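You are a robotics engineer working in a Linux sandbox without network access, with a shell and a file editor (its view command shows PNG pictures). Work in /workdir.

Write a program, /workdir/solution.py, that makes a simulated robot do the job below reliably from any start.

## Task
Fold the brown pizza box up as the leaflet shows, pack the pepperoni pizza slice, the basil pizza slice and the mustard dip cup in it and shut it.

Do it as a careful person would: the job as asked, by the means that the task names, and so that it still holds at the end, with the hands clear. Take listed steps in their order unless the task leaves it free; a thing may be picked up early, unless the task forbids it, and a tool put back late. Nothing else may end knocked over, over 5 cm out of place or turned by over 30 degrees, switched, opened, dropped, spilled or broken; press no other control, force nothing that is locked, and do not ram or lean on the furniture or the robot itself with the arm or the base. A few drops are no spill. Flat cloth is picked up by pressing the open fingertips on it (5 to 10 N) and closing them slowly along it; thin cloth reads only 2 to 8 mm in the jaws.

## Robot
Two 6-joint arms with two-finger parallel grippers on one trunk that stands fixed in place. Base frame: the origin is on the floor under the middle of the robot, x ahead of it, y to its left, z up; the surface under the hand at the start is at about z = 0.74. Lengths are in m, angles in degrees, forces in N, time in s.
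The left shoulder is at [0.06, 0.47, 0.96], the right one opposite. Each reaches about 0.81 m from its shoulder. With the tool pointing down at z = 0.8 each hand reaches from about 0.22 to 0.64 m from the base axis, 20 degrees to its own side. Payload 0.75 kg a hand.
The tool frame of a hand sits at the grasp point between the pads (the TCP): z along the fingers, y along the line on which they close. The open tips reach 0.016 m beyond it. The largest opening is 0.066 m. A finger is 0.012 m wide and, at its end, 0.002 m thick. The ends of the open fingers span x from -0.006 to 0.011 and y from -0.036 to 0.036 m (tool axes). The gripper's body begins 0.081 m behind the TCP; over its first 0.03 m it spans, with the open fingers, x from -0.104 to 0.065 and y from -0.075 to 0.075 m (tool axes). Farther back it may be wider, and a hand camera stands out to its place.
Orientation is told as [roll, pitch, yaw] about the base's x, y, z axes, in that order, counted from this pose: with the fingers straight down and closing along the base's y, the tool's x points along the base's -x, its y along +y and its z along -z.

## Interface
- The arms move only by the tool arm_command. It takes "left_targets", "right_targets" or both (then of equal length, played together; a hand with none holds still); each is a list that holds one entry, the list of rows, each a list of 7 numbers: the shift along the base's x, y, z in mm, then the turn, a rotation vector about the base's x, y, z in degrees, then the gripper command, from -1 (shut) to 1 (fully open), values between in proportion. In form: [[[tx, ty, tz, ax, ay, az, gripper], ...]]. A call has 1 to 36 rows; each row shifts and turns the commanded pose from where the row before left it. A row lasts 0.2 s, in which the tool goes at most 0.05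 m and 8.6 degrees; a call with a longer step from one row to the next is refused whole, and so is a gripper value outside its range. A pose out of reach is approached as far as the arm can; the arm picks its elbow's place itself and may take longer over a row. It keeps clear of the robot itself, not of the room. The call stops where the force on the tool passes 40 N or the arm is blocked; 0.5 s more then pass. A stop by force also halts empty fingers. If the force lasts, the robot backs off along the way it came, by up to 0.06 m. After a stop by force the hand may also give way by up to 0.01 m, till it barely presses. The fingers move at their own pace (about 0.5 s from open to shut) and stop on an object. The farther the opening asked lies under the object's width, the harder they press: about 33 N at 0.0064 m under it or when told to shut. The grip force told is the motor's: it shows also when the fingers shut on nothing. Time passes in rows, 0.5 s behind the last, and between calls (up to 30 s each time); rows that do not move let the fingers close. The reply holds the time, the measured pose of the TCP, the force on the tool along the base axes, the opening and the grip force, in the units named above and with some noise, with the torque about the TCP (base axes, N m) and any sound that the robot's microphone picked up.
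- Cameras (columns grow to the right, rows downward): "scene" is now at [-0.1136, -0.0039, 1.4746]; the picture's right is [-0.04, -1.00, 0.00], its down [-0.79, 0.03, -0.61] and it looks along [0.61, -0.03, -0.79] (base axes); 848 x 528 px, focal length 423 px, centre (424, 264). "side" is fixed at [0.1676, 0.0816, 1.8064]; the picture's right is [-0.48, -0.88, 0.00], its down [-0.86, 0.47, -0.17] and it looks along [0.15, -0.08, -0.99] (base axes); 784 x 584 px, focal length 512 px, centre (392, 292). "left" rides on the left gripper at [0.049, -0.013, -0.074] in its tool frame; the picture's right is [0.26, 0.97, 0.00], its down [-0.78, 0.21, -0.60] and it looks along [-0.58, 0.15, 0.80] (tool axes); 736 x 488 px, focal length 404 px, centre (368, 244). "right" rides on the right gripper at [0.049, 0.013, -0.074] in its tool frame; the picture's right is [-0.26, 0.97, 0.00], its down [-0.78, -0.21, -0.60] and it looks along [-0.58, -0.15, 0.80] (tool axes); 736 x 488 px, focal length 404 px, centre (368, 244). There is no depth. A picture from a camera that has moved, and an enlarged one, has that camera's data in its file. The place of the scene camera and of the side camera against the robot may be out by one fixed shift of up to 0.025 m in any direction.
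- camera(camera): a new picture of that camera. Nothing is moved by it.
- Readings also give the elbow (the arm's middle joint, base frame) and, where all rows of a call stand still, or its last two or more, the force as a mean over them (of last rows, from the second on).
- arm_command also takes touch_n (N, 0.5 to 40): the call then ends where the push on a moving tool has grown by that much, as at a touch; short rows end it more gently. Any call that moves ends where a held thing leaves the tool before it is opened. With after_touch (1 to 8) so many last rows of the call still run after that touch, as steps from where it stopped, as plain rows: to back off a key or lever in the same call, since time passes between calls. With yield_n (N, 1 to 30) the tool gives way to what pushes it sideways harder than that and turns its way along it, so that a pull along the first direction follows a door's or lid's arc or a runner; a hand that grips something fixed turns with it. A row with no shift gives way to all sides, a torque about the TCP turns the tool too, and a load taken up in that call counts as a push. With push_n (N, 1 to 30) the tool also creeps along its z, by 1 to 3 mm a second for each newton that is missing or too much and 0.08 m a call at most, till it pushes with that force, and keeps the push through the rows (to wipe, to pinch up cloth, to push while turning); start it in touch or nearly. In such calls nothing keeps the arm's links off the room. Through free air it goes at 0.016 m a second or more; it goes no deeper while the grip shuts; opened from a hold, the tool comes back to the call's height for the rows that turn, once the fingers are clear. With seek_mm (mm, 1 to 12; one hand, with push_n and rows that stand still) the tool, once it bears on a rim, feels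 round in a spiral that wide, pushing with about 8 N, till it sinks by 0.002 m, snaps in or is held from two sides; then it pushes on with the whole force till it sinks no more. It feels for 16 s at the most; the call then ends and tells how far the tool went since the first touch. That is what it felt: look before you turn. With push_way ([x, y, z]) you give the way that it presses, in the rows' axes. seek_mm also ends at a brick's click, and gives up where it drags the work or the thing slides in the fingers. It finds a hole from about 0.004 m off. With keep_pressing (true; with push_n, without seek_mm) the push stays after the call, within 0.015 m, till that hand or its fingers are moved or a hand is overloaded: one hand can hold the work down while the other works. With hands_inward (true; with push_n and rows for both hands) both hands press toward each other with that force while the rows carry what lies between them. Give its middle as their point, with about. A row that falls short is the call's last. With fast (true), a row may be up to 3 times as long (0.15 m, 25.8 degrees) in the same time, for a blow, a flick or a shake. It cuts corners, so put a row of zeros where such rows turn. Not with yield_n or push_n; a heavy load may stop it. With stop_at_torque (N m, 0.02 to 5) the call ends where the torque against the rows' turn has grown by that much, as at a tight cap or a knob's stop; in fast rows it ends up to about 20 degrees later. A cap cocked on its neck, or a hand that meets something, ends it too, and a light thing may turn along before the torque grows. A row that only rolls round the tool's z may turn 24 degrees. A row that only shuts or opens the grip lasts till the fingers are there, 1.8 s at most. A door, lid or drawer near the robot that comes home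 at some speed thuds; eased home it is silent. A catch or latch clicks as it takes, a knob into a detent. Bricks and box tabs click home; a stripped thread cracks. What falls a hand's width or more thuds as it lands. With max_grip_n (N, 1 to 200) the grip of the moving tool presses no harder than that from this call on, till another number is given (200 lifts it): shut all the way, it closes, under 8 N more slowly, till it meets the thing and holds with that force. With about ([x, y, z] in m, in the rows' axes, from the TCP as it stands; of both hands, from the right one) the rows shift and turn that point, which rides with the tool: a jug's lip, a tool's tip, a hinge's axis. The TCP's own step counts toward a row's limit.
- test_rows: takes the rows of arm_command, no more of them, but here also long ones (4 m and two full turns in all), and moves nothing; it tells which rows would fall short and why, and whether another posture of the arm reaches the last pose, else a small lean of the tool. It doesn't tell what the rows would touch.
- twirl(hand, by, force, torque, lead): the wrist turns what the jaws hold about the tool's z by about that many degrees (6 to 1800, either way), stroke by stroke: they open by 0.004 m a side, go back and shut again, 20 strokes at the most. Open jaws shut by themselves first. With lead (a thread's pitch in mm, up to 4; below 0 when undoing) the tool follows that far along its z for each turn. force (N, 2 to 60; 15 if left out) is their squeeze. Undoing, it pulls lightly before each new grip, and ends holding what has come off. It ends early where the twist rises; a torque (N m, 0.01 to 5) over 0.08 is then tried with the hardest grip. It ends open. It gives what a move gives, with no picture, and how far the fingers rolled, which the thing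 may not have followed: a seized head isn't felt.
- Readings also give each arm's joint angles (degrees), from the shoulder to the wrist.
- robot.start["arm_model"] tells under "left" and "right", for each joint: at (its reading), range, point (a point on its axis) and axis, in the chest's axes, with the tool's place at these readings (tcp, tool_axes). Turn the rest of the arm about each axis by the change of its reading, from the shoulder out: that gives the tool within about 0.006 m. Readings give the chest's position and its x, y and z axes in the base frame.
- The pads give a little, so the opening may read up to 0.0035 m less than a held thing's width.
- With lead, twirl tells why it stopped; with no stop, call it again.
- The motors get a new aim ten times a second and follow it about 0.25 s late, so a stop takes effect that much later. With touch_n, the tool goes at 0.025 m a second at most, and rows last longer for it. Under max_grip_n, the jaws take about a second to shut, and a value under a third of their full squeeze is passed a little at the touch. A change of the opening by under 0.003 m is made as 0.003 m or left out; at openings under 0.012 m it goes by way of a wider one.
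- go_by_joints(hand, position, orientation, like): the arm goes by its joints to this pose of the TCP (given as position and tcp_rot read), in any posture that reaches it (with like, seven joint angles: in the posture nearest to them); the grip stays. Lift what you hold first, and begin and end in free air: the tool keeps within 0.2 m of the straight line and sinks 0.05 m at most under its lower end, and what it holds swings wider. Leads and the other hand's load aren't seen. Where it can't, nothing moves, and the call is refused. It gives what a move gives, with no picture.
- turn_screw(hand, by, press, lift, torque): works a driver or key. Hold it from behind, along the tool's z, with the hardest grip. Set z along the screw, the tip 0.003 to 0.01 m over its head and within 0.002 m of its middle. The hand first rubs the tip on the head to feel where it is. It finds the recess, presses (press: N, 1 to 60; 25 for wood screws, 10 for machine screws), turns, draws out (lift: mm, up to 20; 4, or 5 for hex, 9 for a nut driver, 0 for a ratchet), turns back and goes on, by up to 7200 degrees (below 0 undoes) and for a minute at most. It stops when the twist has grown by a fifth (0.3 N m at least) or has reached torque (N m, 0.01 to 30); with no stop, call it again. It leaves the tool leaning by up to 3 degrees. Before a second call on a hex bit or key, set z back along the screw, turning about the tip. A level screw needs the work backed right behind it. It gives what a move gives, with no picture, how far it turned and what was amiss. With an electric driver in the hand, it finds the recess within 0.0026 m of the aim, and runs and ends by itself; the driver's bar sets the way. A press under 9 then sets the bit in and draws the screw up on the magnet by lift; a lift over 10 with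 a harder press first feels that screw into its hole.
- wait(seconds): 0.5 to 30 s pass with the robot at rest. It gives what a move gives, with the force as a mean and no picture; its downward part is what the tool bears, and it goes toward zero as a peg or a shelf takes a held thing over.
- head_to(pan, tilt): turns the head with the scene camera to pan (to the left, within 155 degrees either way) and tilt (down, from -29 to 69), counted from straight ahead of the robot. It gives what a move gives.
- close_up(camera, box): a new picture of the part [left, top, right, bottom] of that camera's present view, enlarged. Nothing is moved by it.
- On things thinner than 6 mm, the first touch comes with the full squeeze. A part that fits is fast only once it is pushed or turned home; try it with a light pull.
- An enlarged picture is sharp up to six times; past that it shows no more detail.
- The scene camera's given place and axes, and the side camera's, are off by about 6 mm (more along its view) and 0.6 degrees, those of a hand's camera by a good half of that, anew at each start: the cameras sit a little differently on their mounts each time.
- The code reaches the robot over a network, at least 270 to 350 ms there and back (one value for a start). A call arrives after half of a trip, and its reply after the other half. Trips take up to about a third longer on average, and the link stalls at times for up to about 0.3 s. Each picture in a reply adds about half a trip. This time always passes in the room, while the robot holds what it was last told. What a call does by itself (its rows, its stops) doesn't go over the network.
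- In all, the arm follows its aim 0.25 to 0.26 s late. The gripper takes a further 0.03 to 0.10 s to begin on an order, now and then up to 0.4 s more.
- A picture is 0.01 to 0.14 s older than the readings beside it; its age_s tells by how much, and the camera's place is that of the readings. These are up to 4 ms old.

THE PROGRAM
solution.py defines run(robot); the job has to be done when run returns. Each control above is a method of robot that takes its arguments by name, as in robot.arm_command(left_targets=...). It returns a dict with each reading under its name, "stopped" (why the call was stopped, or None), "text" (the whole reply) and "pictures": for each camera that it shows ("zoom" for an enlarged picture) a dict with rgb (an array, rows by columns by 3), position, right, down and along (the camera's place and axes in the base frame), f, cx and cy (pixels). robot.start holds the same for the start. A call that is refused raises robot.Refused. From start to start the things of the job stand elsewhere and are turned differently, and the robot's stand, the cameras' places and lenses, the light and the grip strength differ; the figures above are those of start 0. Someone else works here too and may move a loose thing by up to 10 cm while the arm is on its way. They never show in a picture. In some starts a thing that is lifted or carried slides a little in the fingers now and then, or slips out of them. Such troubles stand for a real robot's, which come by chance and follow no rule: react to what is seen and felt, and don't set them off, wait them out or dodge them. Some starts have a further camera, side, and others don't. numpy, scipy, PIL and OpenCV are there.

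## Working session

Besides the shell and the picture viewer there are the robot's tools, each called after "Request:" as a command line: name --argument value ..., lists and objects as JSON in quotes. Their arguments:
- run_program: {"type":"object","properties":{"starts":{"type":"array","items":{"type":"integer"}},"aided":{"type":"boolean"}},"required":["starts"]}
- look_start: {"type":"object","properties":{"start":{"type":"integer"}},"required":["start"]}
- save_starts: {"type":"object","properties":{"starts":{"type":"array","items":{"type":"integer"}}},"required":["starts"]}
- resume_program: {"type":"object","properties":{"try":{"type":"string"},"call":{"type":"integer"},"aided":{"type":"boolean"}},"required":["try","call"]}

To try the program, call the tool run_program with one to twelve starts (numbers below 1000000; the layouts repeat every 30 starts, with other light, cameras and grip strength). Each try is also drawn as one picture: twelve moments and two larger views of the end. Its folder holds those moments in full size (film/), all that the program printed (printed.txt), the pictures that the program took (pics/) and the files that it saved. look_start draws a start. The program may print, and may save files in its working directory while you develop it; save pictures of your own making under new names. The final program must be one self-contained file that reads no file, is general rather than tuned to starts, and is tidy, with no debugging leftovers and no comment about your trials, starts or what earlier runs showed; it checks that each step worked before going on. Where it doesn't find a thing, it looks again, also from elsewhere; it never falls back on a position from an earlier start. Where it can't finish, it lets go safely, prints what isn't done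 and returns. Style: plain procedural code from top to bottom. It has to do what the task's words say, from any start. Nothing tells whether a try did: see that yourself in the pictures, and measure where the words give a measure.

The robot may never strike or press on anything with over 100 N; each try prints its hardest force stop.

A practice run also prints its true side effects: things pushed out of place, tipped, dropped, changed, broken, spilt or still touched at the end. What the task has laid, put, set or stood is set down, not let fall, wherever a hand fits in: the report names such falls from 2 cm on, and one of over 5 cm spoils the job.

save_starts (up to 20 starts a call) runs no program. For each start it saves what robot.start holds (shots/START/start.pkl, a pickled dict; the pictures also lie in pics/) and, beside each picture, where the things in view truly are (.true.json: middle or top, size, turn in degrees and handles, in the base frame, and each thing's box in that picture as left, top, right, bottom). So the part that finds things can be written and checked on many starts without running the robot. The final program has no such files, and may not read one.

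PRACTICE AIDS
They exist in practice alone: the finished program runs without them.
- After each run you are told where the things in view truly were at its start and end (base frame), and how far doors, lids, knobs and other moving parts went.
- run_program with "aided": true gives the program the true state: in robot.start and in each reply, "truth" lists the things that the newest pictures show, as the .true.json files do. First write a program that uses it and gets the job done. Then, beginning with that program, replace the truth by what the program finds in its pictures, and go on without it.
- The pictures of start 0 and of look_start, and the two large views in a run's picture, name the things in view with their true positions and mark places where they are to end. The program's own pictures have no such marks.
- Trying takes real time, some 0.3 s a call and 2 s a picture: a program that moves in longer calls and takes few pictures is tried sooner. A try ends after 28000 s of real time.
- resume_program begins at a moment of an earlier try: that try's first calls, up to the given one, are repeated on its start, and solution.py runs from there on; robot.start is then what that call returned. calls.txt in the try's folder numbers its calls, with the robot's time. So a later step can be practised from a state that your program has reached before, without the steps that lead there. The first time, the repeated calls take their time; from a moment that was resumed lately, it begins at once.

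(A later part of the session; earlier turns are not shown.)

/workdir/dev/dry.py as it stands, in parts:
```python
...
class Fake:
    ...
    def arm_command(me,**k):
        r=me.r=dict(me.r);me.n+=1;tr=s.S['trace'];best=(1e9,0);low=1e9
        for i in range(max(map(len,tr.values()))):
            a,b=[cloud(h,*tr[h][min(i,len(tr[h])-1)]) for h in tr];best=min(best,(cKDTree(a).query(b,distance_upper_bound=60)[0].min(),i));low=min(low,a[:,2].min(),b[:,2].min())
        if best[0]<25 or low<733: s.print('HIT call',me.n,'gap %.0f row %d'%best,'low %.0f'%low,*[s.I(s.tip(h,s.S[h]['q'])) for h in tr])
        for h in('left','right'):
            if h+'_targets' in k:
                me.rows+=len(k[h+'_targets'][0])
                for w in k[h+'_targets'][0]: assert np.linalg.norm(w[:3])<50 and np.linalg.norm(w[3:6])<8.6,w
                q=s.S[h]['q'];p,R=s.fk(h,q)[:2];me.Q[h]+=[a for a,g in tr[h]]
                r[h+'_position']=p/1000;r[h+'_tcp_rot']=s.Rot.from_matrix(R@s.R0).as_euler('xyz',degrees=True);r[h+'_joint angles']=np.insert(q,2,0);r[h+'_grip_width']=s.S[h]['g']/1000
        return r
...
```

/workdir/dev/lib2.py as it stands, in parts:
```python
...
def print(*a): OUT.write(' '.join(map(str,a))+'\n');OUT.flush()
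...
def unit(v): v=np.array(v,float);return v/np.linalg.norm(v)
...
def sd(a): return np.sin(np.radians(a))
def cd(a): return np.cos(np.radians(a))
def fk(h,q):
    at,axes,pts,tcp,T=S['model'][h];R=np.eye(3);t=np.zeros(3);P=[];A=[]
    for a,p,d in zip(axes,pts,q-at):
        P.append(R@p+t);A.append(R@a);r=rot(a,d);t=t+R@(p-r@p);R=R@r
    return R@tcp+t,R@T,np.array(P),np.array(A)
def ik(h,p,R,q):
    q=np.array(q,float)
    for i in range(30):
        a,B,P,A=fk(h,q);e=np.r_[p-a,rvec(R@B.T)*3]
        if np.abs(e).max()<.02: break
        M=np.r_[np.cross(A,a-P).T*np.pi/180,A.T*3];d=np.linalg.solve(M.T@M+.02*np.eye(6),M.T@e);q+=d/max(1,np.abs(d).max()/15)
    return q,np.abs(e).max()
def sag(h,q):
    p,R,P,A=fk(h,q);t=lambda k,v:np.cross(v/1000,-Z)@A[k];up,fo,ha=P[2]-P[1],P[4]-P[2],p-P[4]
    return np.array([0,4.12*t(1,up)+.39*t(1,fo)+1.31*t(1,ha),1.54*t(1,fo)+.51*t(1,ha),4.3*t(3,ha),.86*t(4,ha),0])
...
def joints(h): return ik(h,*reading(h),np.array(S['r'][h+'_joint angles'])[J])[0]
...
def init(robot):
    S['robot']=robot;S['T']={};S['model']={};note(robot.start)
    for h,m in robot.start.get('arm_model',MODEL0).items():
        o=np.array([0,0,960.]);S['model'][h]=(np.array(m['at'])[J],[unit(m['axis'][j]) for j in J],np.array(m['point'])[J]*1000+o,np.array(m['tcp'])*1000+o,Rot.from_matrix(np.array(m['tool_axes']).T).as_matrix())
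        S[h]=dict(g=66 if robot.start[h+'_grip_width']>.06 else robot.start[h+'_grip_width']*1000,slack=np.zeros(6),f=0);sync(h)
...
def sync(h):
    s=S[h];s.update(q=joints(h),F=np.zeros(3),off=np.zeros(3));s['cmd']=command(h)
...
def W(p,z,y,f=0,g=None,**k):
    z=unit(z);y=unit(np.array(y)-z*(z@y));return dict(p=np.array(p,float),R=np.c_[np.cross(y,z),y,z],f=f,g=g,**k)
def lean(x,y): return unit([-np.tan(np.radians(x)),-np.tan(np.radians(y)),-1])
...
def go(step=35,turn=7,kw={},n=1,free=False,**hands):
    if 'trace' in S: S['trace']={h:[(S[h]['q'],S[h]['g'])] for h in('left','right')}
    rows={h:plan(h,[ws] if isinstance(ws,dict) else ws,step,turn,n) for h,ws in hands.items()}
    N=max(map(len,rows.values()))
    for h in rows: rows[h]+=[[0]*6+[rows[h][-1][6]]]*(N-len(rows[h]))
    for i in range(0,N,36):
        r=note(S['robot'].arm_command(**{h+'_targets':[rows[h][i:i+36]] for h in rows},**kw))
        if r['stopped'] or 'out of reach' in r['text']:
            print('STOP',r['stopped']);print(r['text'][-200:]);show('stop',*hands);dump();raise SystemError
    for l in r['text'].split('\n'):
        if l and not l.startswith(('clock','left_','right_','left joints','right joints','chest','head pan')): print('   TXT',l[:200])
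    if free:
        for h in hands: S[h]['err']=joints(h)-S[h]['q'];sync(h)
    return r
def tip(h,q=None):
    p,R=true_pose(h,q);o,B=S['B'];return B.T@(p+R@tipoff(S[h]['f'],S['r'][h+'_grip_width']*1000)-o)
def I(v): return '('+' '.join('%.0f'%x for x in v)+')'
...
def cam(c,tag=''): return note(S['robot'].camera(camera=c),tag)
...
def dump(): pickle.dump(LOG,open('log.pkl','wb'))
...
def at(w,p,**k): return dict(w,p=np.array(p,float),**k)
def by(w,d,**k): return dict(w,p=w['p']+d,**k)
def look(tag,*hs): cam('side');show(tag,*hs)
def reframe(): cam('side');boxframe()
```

View /tmp/m.png

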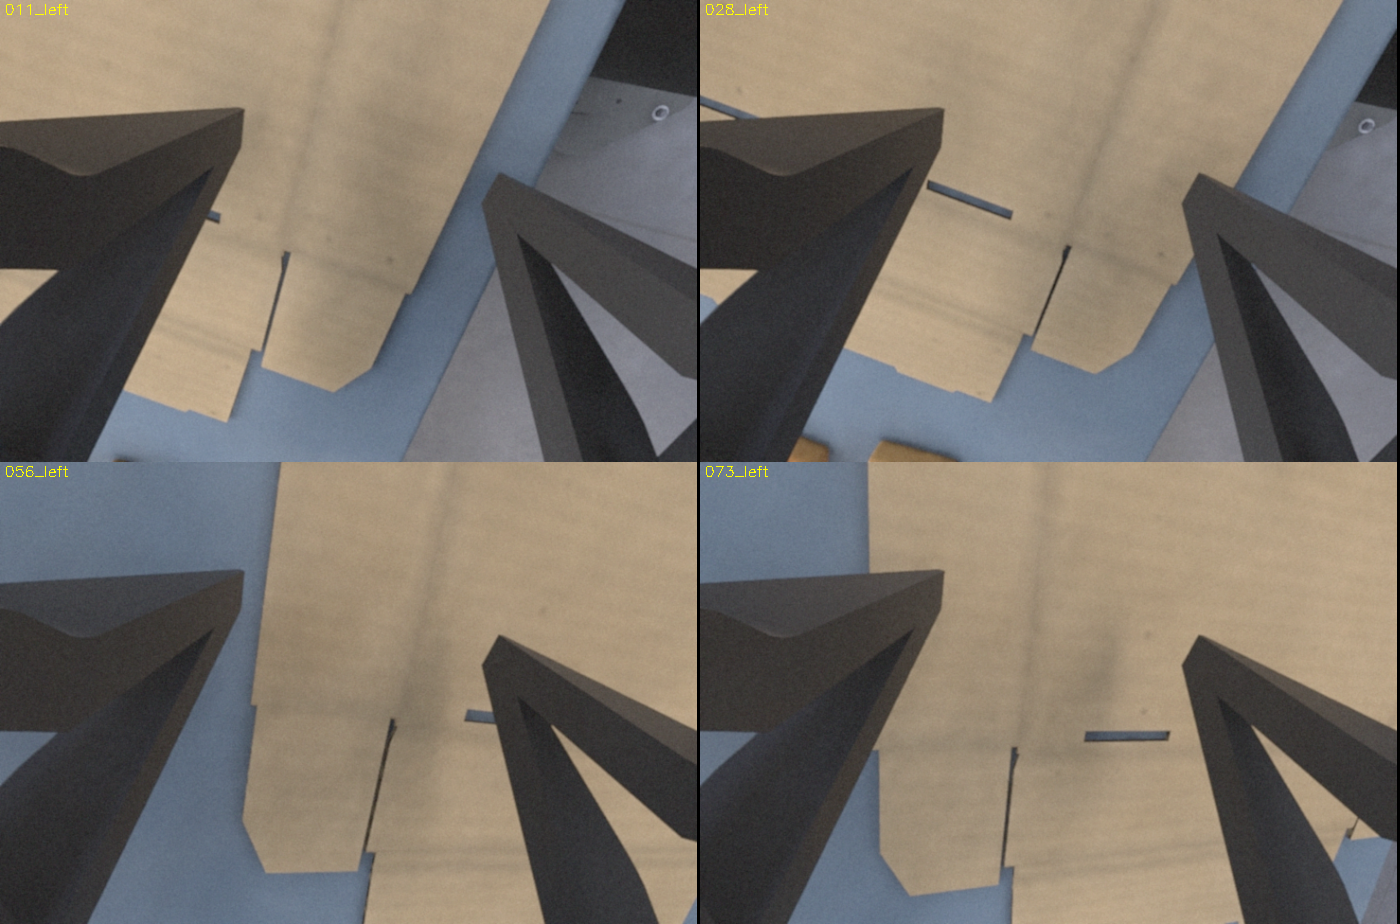

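```bash
cd /workdir; cat > dev/kfit.py <<'E'
import sys,pickle,os,numpy as np
os.chdir('/tmp');sys.path.insert(0,'/workdir/dev')
import lib2 as s
np.set_printoptions(precision=2)
T=[];E=[]
for d in sys.argv[1:]:
    L=pickle.load(open(f'/workdir/runs/{d}/log.pkl','rb'))
    class R: start=dict(L[0][1])
    s.init(R)
    for tag,r,p,st in L:
        if 'left_position' not in r or not st: continue
        s.S['r']=r
        for h in st:
            if 'cmd' not in st[h]: continue
            q=s.joints(h);qc=s.ik(h,*st[h]['cmd'],q)[0];p,R,P,A=s.fk(h,q)
            tau=np.cross(A,(p-P)/1000)@r[h+'_ft_force']+A@r[h+'_torque'];T.append(-tau);E.append(qc+s.sag(h,q)-q)
T=np.array(T);E=np.array(E)
import cv2
im=np.full((600,900,3),255,'u1')
for k in range(6):
    a=np.polyfit(E[:,k],T[:,k],1);print(k,a,np.std(T[:,k]-np.polyval(a,E[:,k])),E[:,k].min(),E[:,k].max())
    for e,t in zip(E[:,k],T[:,k]): cv2.circle(im,(int(k%3*300+150+e/abs(E[:,k]).max()*140),int(k//3*300+150-t/abs(T[:,k]).max()*140)),2,(200,0,0),-1)
cv2.imwrite('/tmp/m.png',im)
E
python3 dev/kfit.py 010_start0; python3 dev/kfit.py 008_start0 007_start0
```

```text
0 [1.12 0.12] 0.34891969971982667 -1.6773947694592763 2.838463756142964
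1 [3.24 2.17] 2.5740340046668493 -1.6595456020665011 2.6851814428955265
2 [ 2.96 -0.42] 1.04923465115964 -0.5637398565732639 2.0256604066525483
3 [ 0.07 -0.13] 0.21475449904568022 -1.113901661010523 0.6791970521649588
4 [0.02 0.4 ] 0.7141709292088362 -0.8341946093359134 1.0200914889891806
5 [-0.    0.03] 0.051674199227945423 -1.0025264303754398 1.4556770622297392Traceback (most recent call last):
  File "/workdir/dev/kfit.py", line 10, in <module>
    for tag,r,p,st in L:
        ^^^^^^^^^^
ValueError: not enough values to unpack (expected 4, got 3)
```

```bash
cd /workdir; cat > dev/e6.py <<'E'
def hold(h,p,z,N=15):
    w=W([*p,3],z,np.cross(Z,z),g=66);w=by(w,[0,0,6*abs(w['R'][2,0])])
    go(**{h:[by(w,[0,0,70]),by(w,[0,0,12])]},free=True)
    go(**{h:[by(w,[0,0,4],step=4),by(w,[0,0,-1],step=3),by(w,[0,0,-1],F=[0,0,-N],n=2)]});look('held',h)
    return by(w,[0,0,-1],F=[0,0,-N])
def let(h): go(**{h:[dict(d=[0,0,1],n=2),dict(d=[0,0,15],step=8)]},free=True)
def trial(h,sx,y,z,N,Fd):
    reframe()
    w=W([sx*146,y,0],z,X,f=sx,g=66);w=by(w,[0,0,6*abs(w['R'][2,0])])
    go(**{h:[by(w,[0,0,40]),by(w,[0,0,10])]},free=True)
    go(**{h:[by(w,[0,0,4],step=3),by(w,[0,0,-1],step=2),by(w,[0,0,-1],F=[0,0,-5],n=2)]});look(f'--- {sx} {z} {N} {Fd} down',h)
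    z0=tip(h)[2]
    go(**{h:at(w,[sx*143,y,z0],step=2,F=[-sx*N,0,-Fd],n=3)});look('in',h)
    for a in (1,3,6,10,15):
        go(**{h:at(w,[sx*(95+48*cd(a)),y,z0+48*sd(a)],F=N*np.array([-sx*cd(a),0,-sd(a)])+a/10*np.array([-sx*sd(a),0,cd(a)]),step=2)});look(a,h)
    go(**{h:by(w,[sx*10,0,40])})
def run(robot):
    init(robot);reframe()
    go(right=W([-40,-150,150],lean(0,-20),X),left=W([0,200,150],lean(0,20),X),free=True)
    w=hold('right',[-10,-20],lean(0,-25),20)
    trial('left',-1,40,lean(-12,5),4,2)
    trial('left',-1,40,lean(-25,0),4,2)
    trial('left',-1,40,lean(-25,0),6,4)
    go(left=dict(d=[0,0,80]))
    trial('left',1,65,lean(10,22),4,2)
    go(right=dict(d=[0,0,0],n=2));go(right=dict(d=[0,0,90]));look('up','right')
    dump()
E
cat dev/lib2.py dev/e6.py > solution.py; time python3 dev/dry.py
```

```text
HIT call 8 gap 21 row 6 low 739 (-146 40 -0) (-10 -20 5)
HIT call 10 gap 18 row 3 low 739 (-143 40 -0) (-10 -20 5)
HIT call 12 gap 18 row 0 low 739 (-143 40 0) (-10 -20 5)
HIT call 14 gap 18 row 0 low 740 (-143 40 2) (-10 -20 5)
HIT call 16 gap 19 row 0 low 741 (-143 40 5) (-10 -20 5)
HIT call 18 gap 20 row 0 low 742 (-142 40 8) (-10 -20 5)
HIT call 20 gap 21 row 0 low 742 (-141 40 12) (-10 -20 5)
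HIT call 22 gap 23 row 0 low 742 (-156 40 41) (-10 -20 5)
HIT call 59 gap 15 row 4 low 742 (146 65 12) (-10 -20 5)
left [ 21.5   6.2  52.8 -47.   28.2 -79.6] [ 72.9  57.6 117.6  23.3  88.7  91.9]
right [49.1 17.7 69.2 -0.  38.8 61.5] [ 61.8  51.5  99.1  21.2  78.9 140.4]
77 calls 178 rows
real	0m1.568s
user	0m1.750s
sys	0m0.016s
```

Request:
run_program --starts '[0]' --aided true

```text
start 0: the program crashed; ended at 32 s after 24 calls; force stops 0; side effects: pizza box is still touched; picture: runs/011_start0/film.png
truly, at the start (base frame, m): brown pizza box middle [0.387, 0.065, 0.741], turned 176.0 degrees; pepperoni pizza slice middle [0.351, 0.388, 0.75], turned -86.0 degrees; brown pizza box inside top [0.386, 0.063, 0.743], turned 176.0 degrees; basil pizza slice middle [0.444, 0.413, 0.75], turned 85.0 degrees; mustard dip cup middle [0.506, -0.392, 0.754], turned 157.0 degrees; brown pizza box right back ear middle [0.259, -0.049, 0.741], turned to 0.0 degrees (shut 90.0, open 0.0); brown pizza box back wall middle [0.377, -0.058, 0.741], turned to -0.0 degrees (shut 90.0, open 0.0); brown pizza box right lid wing middle [0.26, -0.171, 0.741], turned to 0.0 degrees (shut 90.0, open 0.0); brown pizza box right side middle [0.269, 0.074, 0.741], turned to 0.0 degrees (shut 90.0, open 0.0); brown pizza box lid middle [0.368, -0.176, 0.741], turned to 0.0 degrees (shut 90.0, open 0.0); brown pizza box left back ear middle [0.495, -0.067, 0.741], turned to 0.0 degrees (shut 90.0, open 0.0); brown pizza box inner wall middle [0.4, 0.242, 0.741], turned to 0.0 degrees (shut 90.0, open 0.0); brown pizza box wall top middle [0.398, 0.215, 0.741], turned to -0.0 degrees (shut 90.0, open 0.0); brown pizza box front wall middle [0.396, 0.188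, 0.741], turned to -0.0 degrees (shut 90.0, open 0.0); brown pizza box left lid wing middle [0.476, -0.188, 0.741], turned to 0.0 degrees (shut 90.0, open 0.0); brown pizza box lid flap middle [0.359, -0.289, 0.741], turned to 0.0 degrees (shut 90.0, open 0.0)
truly, at the end (base frame, m): brown pizza box middle [0.387, 0.064, 0.741], turned 175.0 degrees; pepperoni pizza slice middle [0.351, 0.388, 0.75], turned -86.0 degrees; brown pizza box inside top [0.387, 0.063, 0.743], turned 175.0 degrees; basil pizza slice middle [0.444, 0.413, 0.75], turned 85.0 degrees; mustard dip cup middle [0.506, -0.392, 0.754], turned 157.0 degrees; brown pizza box right side middle [0.269, 0.074, 0.742], turned to 0.2 degrees (shut 90.0, open 0.0); brown pizza box back wall middle [0.377, -0.058, 0.741], turned to 0.0 degrees (shut 90.0, open 0.0); brown pizza box right front ear middle [0.279, 0.198, 0.742], turned to -0.0 degrees (shut 90.0, open 0.0); brown pizza box left side middle [0.505, 0.055, 0.742], turned to 0.0 degrees (shut 90.0, open 0.0); brown pizza box right back ear middle [0.26, -0.049, 0.742], turned to 0.0 degrees (shut 90.0, open 0.0); brown pizza box front wall middle [0.397, 0.187, 0.742], turned to 0.0 degrees (shut 90.0, open 0.0); brown pizza box left back ear middle [0.495, -0.067, 0.742], turned to 0.0 degrees (shut 90.0, open 0.0); brown pizza box wall top middle [0.399, 0.215, 0.742], turned to -0.0 degrees (shut 90.0, open 0.0); brown pizza box left front ear middle [0.514, 0.18, 0.742], turned to 0.0 degrees (shut 90.0, open 0.0); brown pizza box inner wall middle [0.401, 0.241, 0.742], turned to -0.0 degrees (shut 90.0, open 0.0); brown pizza box lid middle [0.368, -0.176, 0.741], turned to -0.0 degrees (shut 90.0, open 0.0)
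truly, parts that move: brown pizza box right back ear turns from 90 (shut) to 0 (open) degrees: 0 at the start, 0 to 0 on the way, 0 at the end; brown pizza box back wall turns from 90 (shut) to 0 (open) degrees: -0 at the start, -0 to -0 on the way, 0 at the end; brown pizza box right lid wing turns from 90 (shut) to 0 (open) degrees: 0 at the start, 0 to 0 on the way, 0 at the end; brown pizza box right side turns from 90 (shut) to 0 (open) degrees: 0 at the start, 0 to 5.7 on the way, 0.2 at the end; brown pizza box lid turns from 90 (shut) to 0 (open) degrees: 0 at the start, 0 to 0 on the way, -0 at the end; brown pizza box left back ear turns from 90 (shut) to 0 (open) degrees: 0 at the start, 0 to 0 on the way, 0 at the end; brown pizza box inner wall turns from 90 (shut) to 0 (open) degrees: 0 at the start, 0 to 0 on the way, -0 at the end; brown pizza box wall top turns from 90 (shut) to 0 (open) degrees: -0 at the start, -0 to -0 on the way, -0 at the end
Traceback (most recent call last):
  File "solution.py", line 147, in run
    trial('left',-1,40,lean(-25,0),4,2)
    ~~~~~^^^^^^^^^^^^^^^^^^^^^^^^^^^^^^
  File "solution.py", line 135, in trial
    go(**{h:[by(w,[0,0,40]),by(w,[0,0,10])]},free=True)
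    ~~^^^^^^^^^^^^^^^^^^^^^^^^^^^^^^^^^^^^^^^^^^^^^^^^^
  File "solution.py", line 96, in go
    print('STOP',r['stopped']);print(r['text'][-200:]);show('stop',*hands);dump();raise SystemError
                                                                                  ^^^^^^^^^^^^^^^^^
SystemError
```

```bash
cd /workdir; ./o
```

```text
held #5 r [ -7.8 -16.4   4.1] lag(2 4 -0) F(1 1 20) w66  box(0 0 1) 1 t0
--- -1 [ 0.2 -0.1 -1. ] 4 2 down #9 l [-145.9   40.4    0.2] lag(0 0 1) F(-1 1 12) w66  box(0 0 1) 1 t0
in #11 l [-142.6   39.8    0.6] lag(0 -0 0) F(-7 5 0) w66  box(0 0 1) 1 t0
1 #13 l [-142.5   39.7    1.3] lag(0 -0 0) F(-7 2 -4) w66 rs=1 box(0 0 1) 1 t0
3 #15 l [-142.5   39.5    2.7] lag(0 -0 -0) F(-6 2 -5) w66 rs=3 box(0 -1 1) 1 t0
6 #17 l [-142.2   39.6    4.9] lag(1 -0 -0) F(-5 3 -5) w66 rs=6 box(0 -1 1) -0 t0
10 #19 l [-130.8   39.3   14.4] lag(11 -1 6) F(1 -0 -1) w66 rs=0 box(0 -1 1) -0 t0
15 #21 l [-128.5   38.2   19.3] lag(13 -2 7) F(1 0 -2) w66  box(0 -1 1) -0 t0
STOP None

left joints allow a turn about the tool's z of: [0.0, -170.0]
chest position: [-0.0003, -0.0, 0.96]
chest axes: [[1.0, 0.0, 0.0003], [0.0, 1.0, 0.0], [-0.0003, 0.0, 1.0]]
head pan, tilt: [-2.4, 52.4]
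stop #24 l [-142.7   35.5   33.5] lag(3 -4 23) F(-0 -1 2) w66  box(0 0 1) -0 t0
    ~~^^^^^^^^^^^^^^^^^^^^^^^^^^^^^^^^^^^^^^^^^^^^^^^^^
  File "solution.py", line 96, in go
    print('STOP',r['stopped']);print(r['text'][-200:]);show('stop',*hands);dump();raise SystemError
                                                                                  ^^^^^^^^^^^^^^^^^
SystemError
```

```bash
cd /workdir; python3 - <<'E'
import pickle
L=pickle.load(open('runs/011_start0/log.pkl','rb'))
print(L[-1][1]['text'])
print(L[-1][3]['left']['q'])
E
```

```text
clock: 31.4
left_position: [0.2697, 0.1, 0.8042]
left_tcp_rot: [26.8, 1.0, -99.4]
left_ft_force: [-0.5, -0.5, 1.6]
left_torque: [0.06, 0.01, 0.09]
left_grip_width: 0.066
left_grip_force: 0.0
left_joint angles: [71.5, 24.8, 0.0, 113.9, -42.6, 36.9, 5.4]
left_elbow: [0.1169, 0.2999, 1.207]
left hand out of reach, approached as far as the arm can: row 3 (row 3: the arm would meet the robot's body; short by 0.021 m and 1.0 degrees)
right_position: [0.3775, 0.0389, 0.7563]
right_tcp_rot: [-1.0, 24.9, -95.7]
right_ft_force: [0.3, -0.6, 23.7]
right_torque: [0.11, 0.29, 0.14]
right_grip_width: 0.066
right_grip_force: 0.0
right_joint angles: [53.7, 52.1, 0.0, 70.1, 21.6, 38.4, 134.4]
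right_elbow: [0.2221, -0.25, 1.0971]
left joints allow a turn about the tool's z of: [0.0, -170.0]
chest position: [-0.0003, -0.0, 0.96]
chest axes: [[1.0, 0.0, 0.0003], [0.0, 1.0, 0.0], [-0.0003, 0.0, 1.0]]
head pan, tilt: [-2.4, 52.4]
[ 71.56892914  27.88525196 114.60567493 -45.16690584  34.65600643
   8.98810985]
```

```bash
cd /workdir; sed -i 's/low=min(low,a\[:,2\].min(),b\[:,2\].min())/low=min(low,*[np.where((c[:,0]<178)\&(c[:,2]<835),0,c[:,2]).min() for c in(a,b)])/' dev/dry.py
cat > dev/e6.py <<'E'
def hold(h,p,z,N=15):
    w=W([*p,3],z,np.cross(Z,z),g=66);w=by(w,[0,0,6*abs(w['R'][2,0])])
    go(**{h:[by(w,[0,0,70]),by(w,[0,0,12])]},free=True)
    go(**{h:[by(w,[0,0,4],step=4),by(w,[0,0,-1],step=3),by(w,[0,0,-1],F=[0,0,-N],n=2)]});look('held',h)
    S['hold']=h;S['N']=N
    return by(w,[0,0,-1],F=[0,0,-N])
def brace(F,n): return {S['hold']:dict(F=[-.6*F[0],-.6*F[1],-S['N']],n=n)}
def let(h): go(**{h:[dict(d=[0,0,1],n=2),dict(d=[0,0,15],step=8)]},free=True)
def trial(h,sx,y,z,N,Fd,tops=(70,90,100,110,115)):
    reframe()
    w=W([sx*146,y,0],z,X,f=sx,g=66);w=by(w,[0,0,6*abs(w['R'][2,0])])
    go(**{h:[by(w,[0,0,40]),by(w,[0,0,10])]},free=True)
    go(**{h:[by(w,[0,0,4],step=3),by(w,[0,0,-1],step=2),by(w,[0,0,-1],F=[0,0,-4],n=2)]});look(f'--- {sx} {z} {N} {Fd} down',h)
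    z0=tip(h)[2];F=[-sx*N,0,-Fd]
    go(**{h:at(w,[sx*143,y,z0],step=2,F=F,n=4)},**brace(F,4));look('in',h)
    for a in (3,6,9,12,16,20,25,30,40,50):
        n=N*np.interp(a,[0,20,50],[1,1,.2]);F=n*np.array([-sx*cd(a),0,-sd(a)])+min(a/2,5)*np.array([-sx*sd(a),0,cd(a)])
        go(**{h:at(w,[sx*(95+48*cd(a)),y,z0+48*sd(a)],F=F,n=2)},**brace(F,2));look(f'{a} {I(F)}',h)
    for a in tops:
        F=[-sx*5,0,0]
        go(**{h:at(w,[sx*(94+2.5/sd(a)+35.5*cd(a)/sd(a)),y,37],F=F,n=4)},**brace(F,4));look(a,h)
        if a>80:
            go(**{h:at(w,[sx*125,y,37],n=4)},**brace([0,0,0],4));look('rest',h)
    go(**{h:by(w,[0,0,120])},**brace([0,0,0],2))
def run(robot):
    init(robot);reframe()
    go(right=W([-40,-150,150],lean(0,-20),X),left=W([0,200,150],lean(0,20),X),free=True)
    w=hold('right',[-10,-20],lean(0,-25),22)
    trial('left',-1,50,lean(-12,8),12,2)
    dump()
E
cat dev/lib2.py dev/e6.py > solution.py; time python3 dev/dry.py
```

```text
HIT call 42 gap 23 row 4 low 742 (-84 50 37) (-10 -20 5)
HIT call 44 gap 23 row 0 low 742 (-125 50 37) (-10 -20 5)
HIT call 46 gap 20 row 4 low 742 (-80 50 37) (-10 -20 5)
HIT call 48 gap 20 row 0 low 742 (-125 50 37) (-10 -20 5)
left [ 21.5   6.2  86.  -17.1  22.1  33.8] [ 61.3  26.8 118.7  20.5  88.7 157.5]
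right [49.1 17.7 70.  -0.  38.8 61.5] [ 61.8  51.5  99.1  21.2  78.9 139.3]
50 calls 186 rows
real	0m1.139s
user	0m1.212s
sys	0m0.075s
```

Request:
run_program --starts '[0]' --aided true

```text
start 0: the program ran to its end; ended at 54 s after 50 calls; force stops 0; side effects: pizza box is still touched; picture: runs/012_start0/film.png
truly, at the start (base frame, m): brown pizza box middle [0.387, 0.065, 0.741], turned 176.0 degrees; pepperoni pizza slice middle [0.351, 0.388, 0.75], turned -86.0 degrees; brown pizza box inside top [0.386, 0.063, 0.743], turned 176.0 degrees; basil pizza slice middle [0.444, 0.413, 0.75], turned 85.0 degrees; mustard dip cup middle [0.506, -0.392, 0.754], turned 157.0 degrees; brown pizza box right back ear middle [0.259, -0.049, 0.741], turned to 0.0 degrees (shut 90.0, open 0.0); brown pizza box back wall middle [0.377, -0.058, 0.741], turned to -0.0 degrees (shut 90.0, open 0.0); brown pizza box right lid wing middle [0.26, -0.171, 0.741], turned to 0.0 degrees (shut 90.0, open 0.0); brown pizza box right side middle [0.269, 0.074, 0.741], turned to 0.0 degrees (shut 90.0, open 0.0); brown pizza box lid middle [0.368, -0.176, 0.741], turned to 0.0 degrees (shut 90.0, open 0.0); brown pizza box left back ear middle [0.495, -0.067, 0.741], turned to 0.0 degrees (shut 90.0, open 0.0); brown pizza box inner wall middle [0.4, 0.242, 0.741], turned to 0.0 degrees (shut 90.0, open 0.0); brown pizza box wall top middle [0.398, 0.215, 0.741], turned to -0.0 degrees (shut 90.0, open 0.0); brown pizza box front wall middle [0.396, 0.188, 0.741], turned to -0.0 degrees (shut 90.0, open 0.0); brown pizza box left lid wing middle [0.476, -0.188, 0.741], turned to 0.0 degrees (shut 90.0, open 0.0); brown pizza box lid flap middle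 [0.359, -0.289, 0.741], turned to 0.0 degrees (shut 90.0, open 0.0)
truly, at the end (base frame, m): brown pizza box middle [0.388, 0.064, 0.741], turned 175.0 degrees; pepperoni pizza slice middle [0.351, 0.388, 0.75], turned -86.0 degrees; brown pizza box inside top [0.388, 0.063, 0.743], turned 175.0 degrees; basil pizza slice middle [0.444, 0.413, 0.75], turned 85.0 degrees; mustard dip cup middle [0.506, -0.392, 0.754], turned 157.0 degrees; brown pizza box back wall middle [0.378, -0.058, 0.741], turned to 0.0 degrees (shut 90.0, open 0.0); brown pizza box right side middle [0.271, 0.074, 0.746], turned to 10.7 degrees (shut 90.0, open 0.0); brown pizza box left side middle [0.506, 0.054, 0.741], turned to 0.0 degrees (shut 90.0, open 0.0); brown pizza box right back ear middle [0.26, -0.048, 0.746], turned to 0.0 degrees (shut 90.0, open 0.0); brown pizza box front wall middle [0.398, 0.187, 0.741], turned to -0.0 degrees (shut 90.0, open 0.0); brown pizza box right front ear middle [0.281, 0.199, 0.746], turned to 0.0 degrees (shut 90.0, open 0.0); brown pizza box left back ear middle [0.495, -0.068, 0.742], turned to 0.0 degrees (shut 90.0, open 0.0); brown pizza box wall top middle [0.401, 0.215, 0.741], turned to -0.0 degrees (shut 90.0, open 0.0); brown pizza box left front ear middle [0.516, 0.179, 0.742], turned to -0.0 degrees (shut 90.0, open 0.0); brown pizza box inner wall middle [0.403, 0.241, 0.741], turned to -0.0 degrees (shut 90.0, open 0.0); brown pizza box lid middle [0.368, -0.176, 0.741], turned to -0.0 degrees (shut 90.0, open 0.0)
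truly, parts that move: brown pizza box right back ear turns from 90 (shut) to 0 (open) degrees: 0 at the start, 0 to 0 on the way, 0 at the end; brown pizza box back wall turns from 90 (shut) to 0 (open) degrees: -0 at the start, -0 to -0 on the way, 0 at the end; brown pizza box right lid wing turns from 90 (shut) to 0 (open) degrees: 0 at the start, 0 to 0 on the way, 0 at the end; brown pizza box right side turns from 90 (shut) to 0 (open) degrees: 0 at the start, 0 to 28.7 on the way, 10.7 at the end; brown pizza box lid turns from 90 (shut) to 0 (open) degrees: 0 at the start, 0 to 0 on the way, -0 at the end; brown pizza box left back ear turns from 90 (shut) to 0 (open) degrees: 0 at the start, 0 to 0 on the way, 0 at the end; brown pizza box inner wall turns from 90 (shut) to 0 (open) degrees: 0 at the start, 0 to 0 on the way, -0 at the end; brown pizza box wall top turns from 90 (shut) to 0 (open) degrees: -0 at the start, -0 to -0 on the way, -0 at the end
```

```bash
cd /workdir; ./o
```

```text
held #5 r [ -9.2 -18.1   3.9] lag(1 2 -1) F(-3 -3 26) w66  box(0 0 1) 1 t0
--- -1 [ 0.2 -0.1 -1. ] 12 2 down #9 l [-143.6   46.8    0.4] lag(2 -3 1) F(-3 2 8) w66  box(0 0 1) 1 t0
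in #11 l [-142.1   47.     0.2] lag(1 -3 -0) F(-15 2 3) w66  box(0 0 1) 1 t0
3 (12 0 1) #13 l [-142.3   47.3    1.8] lag(1 -3 -1) F(-14 0 -4) w66 rs=2 box(0 0 1) -0 t0
6 (12 0 2) #15 l [-141.7   47.4    4.2] lag(1 -3 -1) F(-15 1 -5) w66 rs=5 box(0 0 1) -0 t0
9 (13 0 3) #17 l [-141.    47.6    6.9] lag(1 -2 -1) F(-14 0 -5) w66 rs=8 box(0 -1 1) -0 t0
12 (13 0 2) #19 l [-140.7   47.6    9. ] lag(1 -2 -1) F(-15 -1 -5) w66 rs=11 box(0 -1 1) -0 t0
16 (13 0 1) #21 l [-140.1   47.8   11.1] lag(1 -2 -3) F(-15 1 -6) w66 rs=13 box(1 -1 1) -0 t0
20 (13 0 1) #23 l [-138.9   47.9   14.8] lag(1 -2 -2) F(-14 0 -4) w66 rs=18 box(1 -1 1) -0 t0
25 (12 0 0) #25 l [-137.4   47.9   18.4] lag(1 -2 -2) F(-12 0 -4) w66 rs=23 box(1 -1 1) -0 t0
30 (10 0 -0) #27 l [-135.2   48.    23.2] lag(1 -2 -1) F(-10 0 -4) w66 rs=29 box(1 -1 1) -0 t0
40 (8 0 0) #29 l [-125.9   48.8   31.5] lag(6 -1 0) F(-0 -1 -2) w66 rs=11 box(1 -1 1) -0 t0
50 (5 0 1) #31 l [-111.2   50.5   40.7] lag(15 1 4) F(0 1 -3) w66  box(1 -1 1) -0 t0
70 #33 l [-95.8  53.3  38.2] lag(14 3 1) F(-2 3 1) w66  box(1 -1 1) -0 t0
90 #35 l [-83.1  52.5  39.6] lag(13 3 3) F(-2 2 0) w66  box(1 -1 1) -0 t0
rest #37 l [-122.5   49.9   35.8] lag(2 -0 -1) F(3 -3 -1) w66  box(1 -1 1) -0 t0
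100 #39 l [-76.3  53.2  39.4] lag(14 3 2) F(-1 2 1) w66  box(1 -1 1) -0 t0
rest #41 l [-123.1   49.5   36. ] lag(2 -0 -1) F(2 -4 -2) w66  box(1 -1 1) -0 t0
110 #43 l [-69.8  53.6  38.7] lag(14 4 2) F(-3 3 1) w66  box(1 -1 1) -0 t0
rest #45 l [-122.5   49.3   36.8] lag(2 -1 -0) F(2 -3 -2) w66  box(1 -1 1) -0 t0
115 #47 l [-66.2  53.6  39.2] lag(14 4 2) F(-2 2 0) w66  box(1 -1 1) -0 t0
rest #49 l [-123.4   48.7   35.9] lag(2 -1 -1) F(1 -2 -3) w66  box(1 -1 1) -0 t0
```

```bash
cd /workdir; cat > dev/c1.py <<'E'
def hold(h,p,z,N=22,up=70):
    w=W([*p,3],z,np.cross(Z,z),g=66);w=by(w,[0,0,6*abs(w['R'][2,0])])
    go(**{h:[by(w,[0,0,up]),by(w,[0,0,12])]},free=True)
    go(**{h:[by(w,[0,0,4],step=4),by(w,[0,0,-1],step=3),by(w,[0,0,-1],F=[0,0,-N],n=2)]});look('held',h)
    S['hold']=h;S['N']=N
    return by(w,[0,0,-1],F=[0,0,-N])
def brace(F,n): return dict(F=[-.6*F[0],-.6*F[1],-S['N']],n=n)
def work(h,ws,n=2,**k):
    ws=[ws] if isinstance(ws,dict) else ws;ws=[dict(w,n=w.get('n',n),step=99) for w in ws]
    return go(**{h:ws,S['hold']:[brace(w.get('F',[0,0,0]),w['n']) for w in ws]},**k)
def reach(h,w,tol=1.,tag=''):
    e=np.zeros(3)
    for i in range(4):
        work(h,by(w,e));d=w['p']-tip(h);look(f'{tag} reach',h)
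        if np.linalg.norm(d[:2]@unit(w['F'][:2]))<tol: break
        e+=.8*d
def let(h,up=15): go(**{h:[dict(d=[0,0,1],n=2),dict(d=[0,0,up])]},free=True)
def lift(h,c,u,L,z,N=13,top=50):
    "c: point of the crease, u: outward, L: flap length"
    c=np.array([*c,0.]);w=W(c+u*(L+4),z,u,f=1,g=66);w=by(w,[0,0,6*abs(w['R'][2,0])])
    go(**{h:[by(w,[0,0,70]),by(w,[0,0,10])]},free=True)
    go(**{h:[by(w,[0,0,4],step=3),by(w,[0,0,-1],step=2),by(w,[0,0,-1],F=[0,0,-4],n=2)]});look('down',h)
    z0=tip(h)[2];work(h,at(w,c+u*(L+1)+Z*z0,F=-N*u-2*Z),4);look('in',h);c=tip(h)-u*L;ws=[]
    for a in np.arange(5,top+1,5):
        r=u*cd(a)+Z*sd(a);t=Z*cd(a)-u*sd(a);ws.append(at(w,c+L*r,F=-N*r+min(a/3,6)*48/L*t,n=1))
    work(h,ws);look('lifted',h)
    return w,ws[-1]
def side(h,sx,y,z,tops):
    u=sx*X;w,e=lift(h,[sx*94,y],u,48,z);c=np.array([sx*94,y,1.5])
    work(h,[dict(e,F=[0,0,0],n=3),by(e,u*18-Z*3,F=[0,0,0])]);look('free',h)
    def arc(a,F):
        r=u*cd(a)+Z*sd(a);t=Z*cd(a)-u*sd(a);k=np.interp(a,[70,85],[0,1]);zz=w['R'][:,2]
        return at(w,c+(48-9*k)*r-2.5*t+9*(1-k)*zz,F=F*t-np.interp(a,[30,70],[.6,0])*F*r)
    work(h,[by(arc(30,0),u*8),arc(30,0)],free=True);look('under',h)
    work(h,[arc(a,np.interp(a,[30,48],[0,7])) for a in range(35,91,5)],1);look('up',h)
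    for a in tops:
        work(h,[arc(b,7) for b in np.linspace(90,a,4)],1);reach(h,arc(a,7),tag=a)
        work(h,arc(68,0),4);look('rest',h)
    go(**{h:dict(d=[0,0,80])})
E
cat > dev/e7.py <<'E'
def run(robot):
    init(robot);reframe()
    go(right=W([-40,-150,150],lean(0,-20),X),left=W([0,200,150],lean(0,20),X),free=True)
    w=hold('right',[-5,-25],lean(0,-27),22);reframe()
    side('left',-1,50,lean(-12,8),(95,102,107))
    go(left=dict(d=[0,60,40]))
    side('left',1,70,lean(12,24),(95,102,107))
    let('right',100);look('end');cam('scene')
    dump()
E
cat dev/lib2.py dev/c1.py dev/e7.py > solution.py; time python3 dev/dry.py
```

```text
left [ 21.5   2.5  56.9 -17.1  22.1  33.8] [ 61.3  57.9 118.7  27.6  88.7 157.5]
right [49.1 17.7 71.5 -0.  36.2 61.5] [ 61.8  50.6  99.1  25.1  78.9 137.6]
68 calls 352 rows
real	0m2.035s
user	0m2.110s
sys	0m0.044s
```

Request:
run_program --starts '[0]' --aided true

```text
start 0: the program crashed; ended at 27 s after 18 calls; force stops 1, the hardest at 41 N; side effects: pizza box is still touched; pizza box right side is still touched; picture: runs/013_start0/film.png
truly, at the start (base frame, m): brown pizza box middle [0.387, 0.065, 0.741], turned 176.0 degrees; pepperoni pizza slice middle [0.351, 0.388, 0.75], turned -86.0 degrees; brown pizza box inside top [0.386, 0.063, 0.743], turned 176.0 degrees; basil pizza slice middle [0.444, 0.413, 0.75], turned 85.0 degrees; mustard dip cup middle [0.506, -0.392, 0.754], turned 157.0 degrees; brown pizza box right back ear middle [0.259, -0.049, 0.741], turned to 0.0 degrees (shut 90.0, open 0.0); brown pizza box back wall middle [0.377, -0.058, 0.741], turned to -0.0 degrees (shut 90.0, open 0.0); brown pizza box right lid wing middle [0.26, -0.171, 0.741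], turned to 0.0 degrees (shut 90.0, open 0.0); brown pizza box right side middle [0.269, 0.074, 0.741], turned to 0.0 degrees (shut 90.0, open 0.0); brown pizza box lid middle [0.368, -0.176, 0.741], turned to 0.0 degrees (shut 90.0, open 0.0); brown pizza box left back ear middle [0.495, -0.067, 0.741], turned to 0.0 degrees (shut 90.0, open 0.0); brown pizza box inner wall middle [0.4, 0.242, 0.741], turned to 0.0 degrees (shut 90.0, open 0.0); brown pizza box wall top middle [0.398, 0.215, 0.741], turned to -0.0 degrees (shut 90.0, open 0.0); brown pizza box front wall middle [0.396, 0.188, 0.741], turned to -0.0 degrees (shut 90.0, open 0.0); brown pizza box left lid wing middle [0.476, -0.188, 0.741], turned to 0.0 degrees (shut 90.0, open 0.0); brown pizza box lid flap middle [0.359, -0.289, 0.741], turned to 0.0 degrees (shut 90.0, open 0.0)
truly, at the end (base frame, m): brown pizza box middle [0.388, 0.065, 0.741], turned 175.0 degrees; pepperoni pizza slice middle [0.351, 0.388, 0.75], turned -86.0 degrees; brown pizza box inside top [0.387, 0.063, 0.743], turned 175.0 degrees; basil pizza slice middle [0.444, 0.413, 0.75], turned 85.0 degrees; mustard dip cup middle [0.506, -0.392, 0.754], turned 157.0 degrees; brown pizza box right side middle [0.275, 0.074, 0.756], turned to 37.4 degrees (shut 90.0, open 0.0); brown pizza box right front ear middle [0.285, 0.198, 0.756], turned to -0.0 degrees (shut 90.0, open 0.0); brown pizza box back wall middle [0.377, -0.058, 0.741], turned to -0.0 degrees (shut 90.0, open 0.0); brown pizza box left side middle [0.505, 0.055, 0.742], turned to 0.0 degrees (shut 90.0, open 0.0); brown pizza box front wall middle [0.398, 0.187, 0.742], turned to 0.0 degrees (shut 90.0, open 0.0); brown pizza box right back ear middle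 [0.265, -0.049, 0.756], turned to 0.0 degrees (shut 90.0, open 0.0); brown pizza box wall top middle [0.4, 0.215, 0.742], turned to -0.0 degrees (shut 90.0, open 0.0); brown pizza box left back ear middle [0.495, -0.067, 0.742], turned to 0.0 degrees (shut 90.0, open 0.0); brown pizza box inner wall middle [0.402, 0.242, 0.742], turned to -0.0 degrees (shut 90.0, open 0.0); brown pizza box left front ear middle [0.515, 0.179, 0.742], turned to 0.0 degrees (shut 90.0, open 0.0); brown pizza box lid middle [0.368, -0.176, 0.741], turned to -0.0 degrees (shut 90.0, open 0.0)
truly, parts that move: brown pizza box right back ear turns from 90 (shut) to 0 (open) degrees: 0 at the start, 0 to 0 on the way, 0 at the end; brown pizza box back wall turns from 90 (shut) to 0 (open) degrees: -0 at the start, -0 to -0 on the way, -0 at the end; brown pizza box right lid wing turns from 90 (shut) to 0 (open) degrees: 0 at the start, 0 to 0 on the way, 0 at the end; brown pizza box right side turns from 90 (shut) to 0 (open) degrees: 0 at the start, 0 to 65.5 on the way, 37.4 at the end; brown pizza box lid turns from 90 (shut) to 0 (open) degrees: 0 at the start, 0 to 0 on the way, -0 at the end; brown pizza box left back ear turns from 90 (shut) to 0 (open) degrees: 0 at the start, 0 to 0 on the way, 0 at the end; brown pizza box inner wall turns from 90 (shut) to 0 (open) degrees: 0 at the start, 0 to 0 on the way, -0 at the end; brown pizza box wall top turns from 90 (shut) to 0 (open) degrees: -0 at the start, -0 to -0 on the way, -0 at the end
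Traceback (most recent call last):
  File "solution.py", line 169, in run
    side('left',-1,50,lean(-12,8),(95,102,107))
    ~~~~^^^^^^^^^^^^^^^^^^^^^^^^^^^^^^^^^^^^^^^
  File "solution.py", line 160, in side
    work(h,[arc(a,np.interp(a,[30,48],[0,7])) for a in range(35,91,5)],1);look('up',h)
    ~~~~^^^^^^^^^^^^^^^^^^^^^^^^^^^^^^^^^^^^^^^^^^^^^^^^^^^^^^^^^^^^^^^^^
  File "solution.py", line 135, in work
    return go(**{h:ws,S['hold']:[brace(w.get('F',[0,0,0]),w['n']) for w in ws]},**k)
  File "solution.py", line 96, in go
    print('STOP',r['stopped']);print(r['text'][-200:]);show('stop',*hands);dump();raise SystemError
                                                                                  ^^^^^^^^^^^^^^^^^
SystemError
```

```bash
cd /workdir; ./o
```

```text
held #5 r [ -4.2 -23.8   3.9] lag(1 1 -1) F(-2 -1 25) w66  box(0 0 1) 1 t0
down #9 l [-143.4   46.9    0.4] lag(3 -3 1) F(-0 -1 5) w66  box(0 0 1) 1 t0
in #11 l [-142.3   48.3    0.5] lag(1 -2 0) F(-16 3 1) w66  box(0 0 1) 1 t0
lifted #13 l [-118.4   48.4   42. ] lag(7 0 5) F(-13 3 9) w66 rs=66 box(0 -1 1) -0 t0
free #15 l [-141.1   47.4   35.7] lag(2 -1 1) F(2 -2 -2) w66 rs=32 box(0 -1 1) -0 t0
under #17 l [-134.    47.4   15.5] lag(0 0 0) F(-2 3 2) w66  box(0 -1 1) -0 t0
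STOP stopped in row 3 (right hand): the force on the tool passed its limit at 41 N (the readings are from after the stop); the commanded pose is now the measured one
4]
stops so far: 1, the hardest at 41 N
stopped in row 3 (right hand): the force on the tool passed its limit at 41 N (the readings are from after the stop); the commanded pose is now the measured one
stop #18 l [-131.5   45.4   20.5] lag(-35 -5 -20) F(-0 1 2) w66 r [ -3.7 -23.6   4.3] lag(-0 0 0) F(-1 -3 6) w66 rs=38 box(0 -1 1) -0 t0
    return go(**{h:ws,S['hold']:[brace(w.get('F',[0,0,0]),w['n']) for w in ws]},**k)
  File "solution.py", line 96, in go
    print('STOP',r['stopped']);print(r['text'][-200:]);show('stop',*hands);dump();raise SystemError
                                                                                  ^^^^^^^^^^^^^^^^^
SystemError
```

```bash
cd /workdir; python3 - <<'E'
s=open('dev/lib2.py').read()
s=s.replace("for h in hands: S[h]['err']=joints(h)-S[h]['q'];sync(h)","for h in hands:\n            if not S[h]['F'].any(): sync(h)")
open('dev/lib2.py','w').write(s)
s=open('dev/c1.py').read()
s=s.replace("""        work(h,arc(68,0),4);look('rest',h)""","""        work(h,arc(55,0),4);look('rest',h)""").replace("np.linspace(90,a,4)","np.linspace(70,a,6)")
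open('dev/c1.py','w').write(s)
s=open('dev/e7.py').read()
s=s.replace("(95,102,107))\n    go(left=dict(d=[0,60,40]))","(92,105,120,130))\n    go(left=dict(d=[0,60,40]))").replace("(95,102,107)","(120,)")
open('dev/e7.py','w').write(s)
E
cat dev/lib2.py dev/c1.py dev/e7.py > solution.py; python3 dev/dry.py
```

```text
HIT call 35 gap 20 row 6 low 742 (-71 50 33) (-5 -25 5)
HIT call 36 gap 20 row 0 low 742 (-71 50 33) (-5 -25 5)
HIT call 38 gap 20 row 0 low 742 (-122 49 31) (-5 -25 5)
left [ 21.5   2.   56.9 -17.1  22.1  33.8] [ 61.3  57.9 118.7  28.2  88.7 157.5]
right [49.1 17.7 71.5 -0.  36.2 61.5] [ 61.8  50.6  99.1  25.1  78.9 137.6]
63 calls 348 rows
```

Request:
run_program --starts '[0]' --aided true

```text
start 0: the program ran to its end; ended at 104 s after 87 calls; force stops 0; side effects: none; picture: runs/014_start0/film.png
truly, at the start (base frame, m): brown pizza box middle [0.387, 0.065, 0.741], turned 176.0 degrees; pepperoni pizza slice middle [0.351, 0.388, 0.75], turned -86.0 degrees; brown pizza box inside top [0.386, 0.063, 0.743], turned 176.0 degrees; basil pizza slice middle [0.444, 0.413, 0.75], turned 85.0 degrees; mustard dip cup middle [0.506, -0.392, 0.754], turned 157.0 degrees; brown pizza box right back ear middle [0.259, -0.049, 0.741], turned to 0.0 degrees (shut 90.0, open 0.0); brown pizza box back wall middle [0.377, -0.058, 0.741], turned to -0.0 degrees (shut 90.0, open 0.0); brown pizza box right lid wing middle [0.26, -0.171, 0.741], turned to 0.0 degrees (shut 90.0, open 0.0); brown pizza box right side middle [0.269, 0.074, 0.741], turned to 0.0 degrees (shut 90.0, open 0.0); brown pizza box lid middle [0.368, -0.176, 0.741], turned to 0.0 degrees (shut 90.0, open 0.0); brown pizza box left back ear middle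 [0.495, -0.067, 0.741], turned to 0.0 degrees (shut 90.0, open 0.0); brown pizza box inner wall middle [0.4, 0.242, 0.741], turned to 0.0 degrees (shut 90.0, open 0.0); brown pizza box wall top middle [0.398, 0.215, 0.741], turned to -0.0 degrees (shut 90.0, open 0.0); brown pizza box front wall middle [0.396, 0.188, 0.741], turned to -0.0 degrees (shut 90.0, open 0.0); brown pizza box left lid wing middle [0.476, -0.188, 0.741], turned to 0.0 degrees (shut 90.0, open 0.0); brown pizza box lid flap middle [0.359, -0.289, 0.741], turned to 0.0 degrees (shut 90.0, open 0.0)
truly, at the end (base frame, m): brown pizza box middle [0.386, 0.065, 0.742], turned 176.0 degrees; pepperoni pizza slice middle [0.351, 0.388, 0.75], turned -86.0 degrees; brown pizza box inside top [0.386, 0.063, 0.743], turned 176.0 degrees; basil pizza slice middle [0.444, 0.413, 0.75], turned 85.0 degrees; mustard dip cup middle [0.506, -0.392, 0.754], turned 157.0 degrees; brown pizza box left front ear middle [0.513, 0.18, 0.742], turned to 0.1 degrees (shut 90.0, open 0.0); brown pizza box back wall middle [0.377, -0.058, 0.742], turned to -0.0 degrees (shut 90.0, open 0.0); brown pizza box left side middle [0.504, 0.056, 0.742], turned to 0.0 degrees (shut 90.0, open 0.0); brown pizza box right side middle [0.269, 0.073, 0.742], turned to 0.0 degrees (shut 90.0, open 0.0); brown pizza box front wall middle [0.395, 0.188, 0.742], turned to 0.0 degrees (shut 90.0, open 0.0); brown pizza box wall top middle [0.398, 0.215, 0.742], turned to -0.0 degrees (shut 90.0, open 0.0); brown pizza box right back ear middle [0.26, -0.049, 0.742], turned to 0.1 degrees (shut 90.0, open 0.0); brown pizza box inner wall middle [0.399, 0.242, 0.742], turned to -0.0 degrees (shut 90.0, open 0.0); brown pizza box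 left back ear middle [0.495, -0.066, 0.742], turned to 0.1 degrees (shut 90.0, open 0.0); brown pizza box right front ear middle [0.278, 0.198, 0.742], turned to 0.0 degrees (shut 90.0, open 0.0); brown pizza box lid middle [0.369, -0.176, 0.741], turned to 0.0 degrees (shut 90.0, open 0.0)
truly, parts that move: brown pizza box right back ear turns from 90 (shut) to 0 (open) degrees: 0 at the start, 0 to 0.1 on the way, 0.1 at the end; brown pizza box back wall turns from 90 (shut) to 0 (open) degrees: -0 at the start, -0 to -0 on the way, -0 at the end; brown pizza box right lid wing turns from 90 (shut) to 0 (open) degrees: 0 at the start, 0 to 0 on the way, 0 at the end; brown pizza box right side turns from 90 (shut) to 0 (open) degrees: 0 at the start, 0 to 0 on the way, 0 at the end; brown pizza box lid turns from 90 (shut) to 0 (open) degrees: 0 at the start, 0 to 0 on the way, 0 at the end; brown pizza box left back ear turns from 90 (shut) to 0 (open) degrees: 0 at the start, 0 to 0.1 on the way, 0.1 at the end; brown pizza box inner wall turns from 90 (shut) to 0 (open) degrees: 0 at the start, 0 to 0 on the way, -0 at the end; brown pizza box wall top turns from 90 (shut) to 0 (open) degrees: -0 at the start, -0 to -0 on the way, -0 at the end
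```

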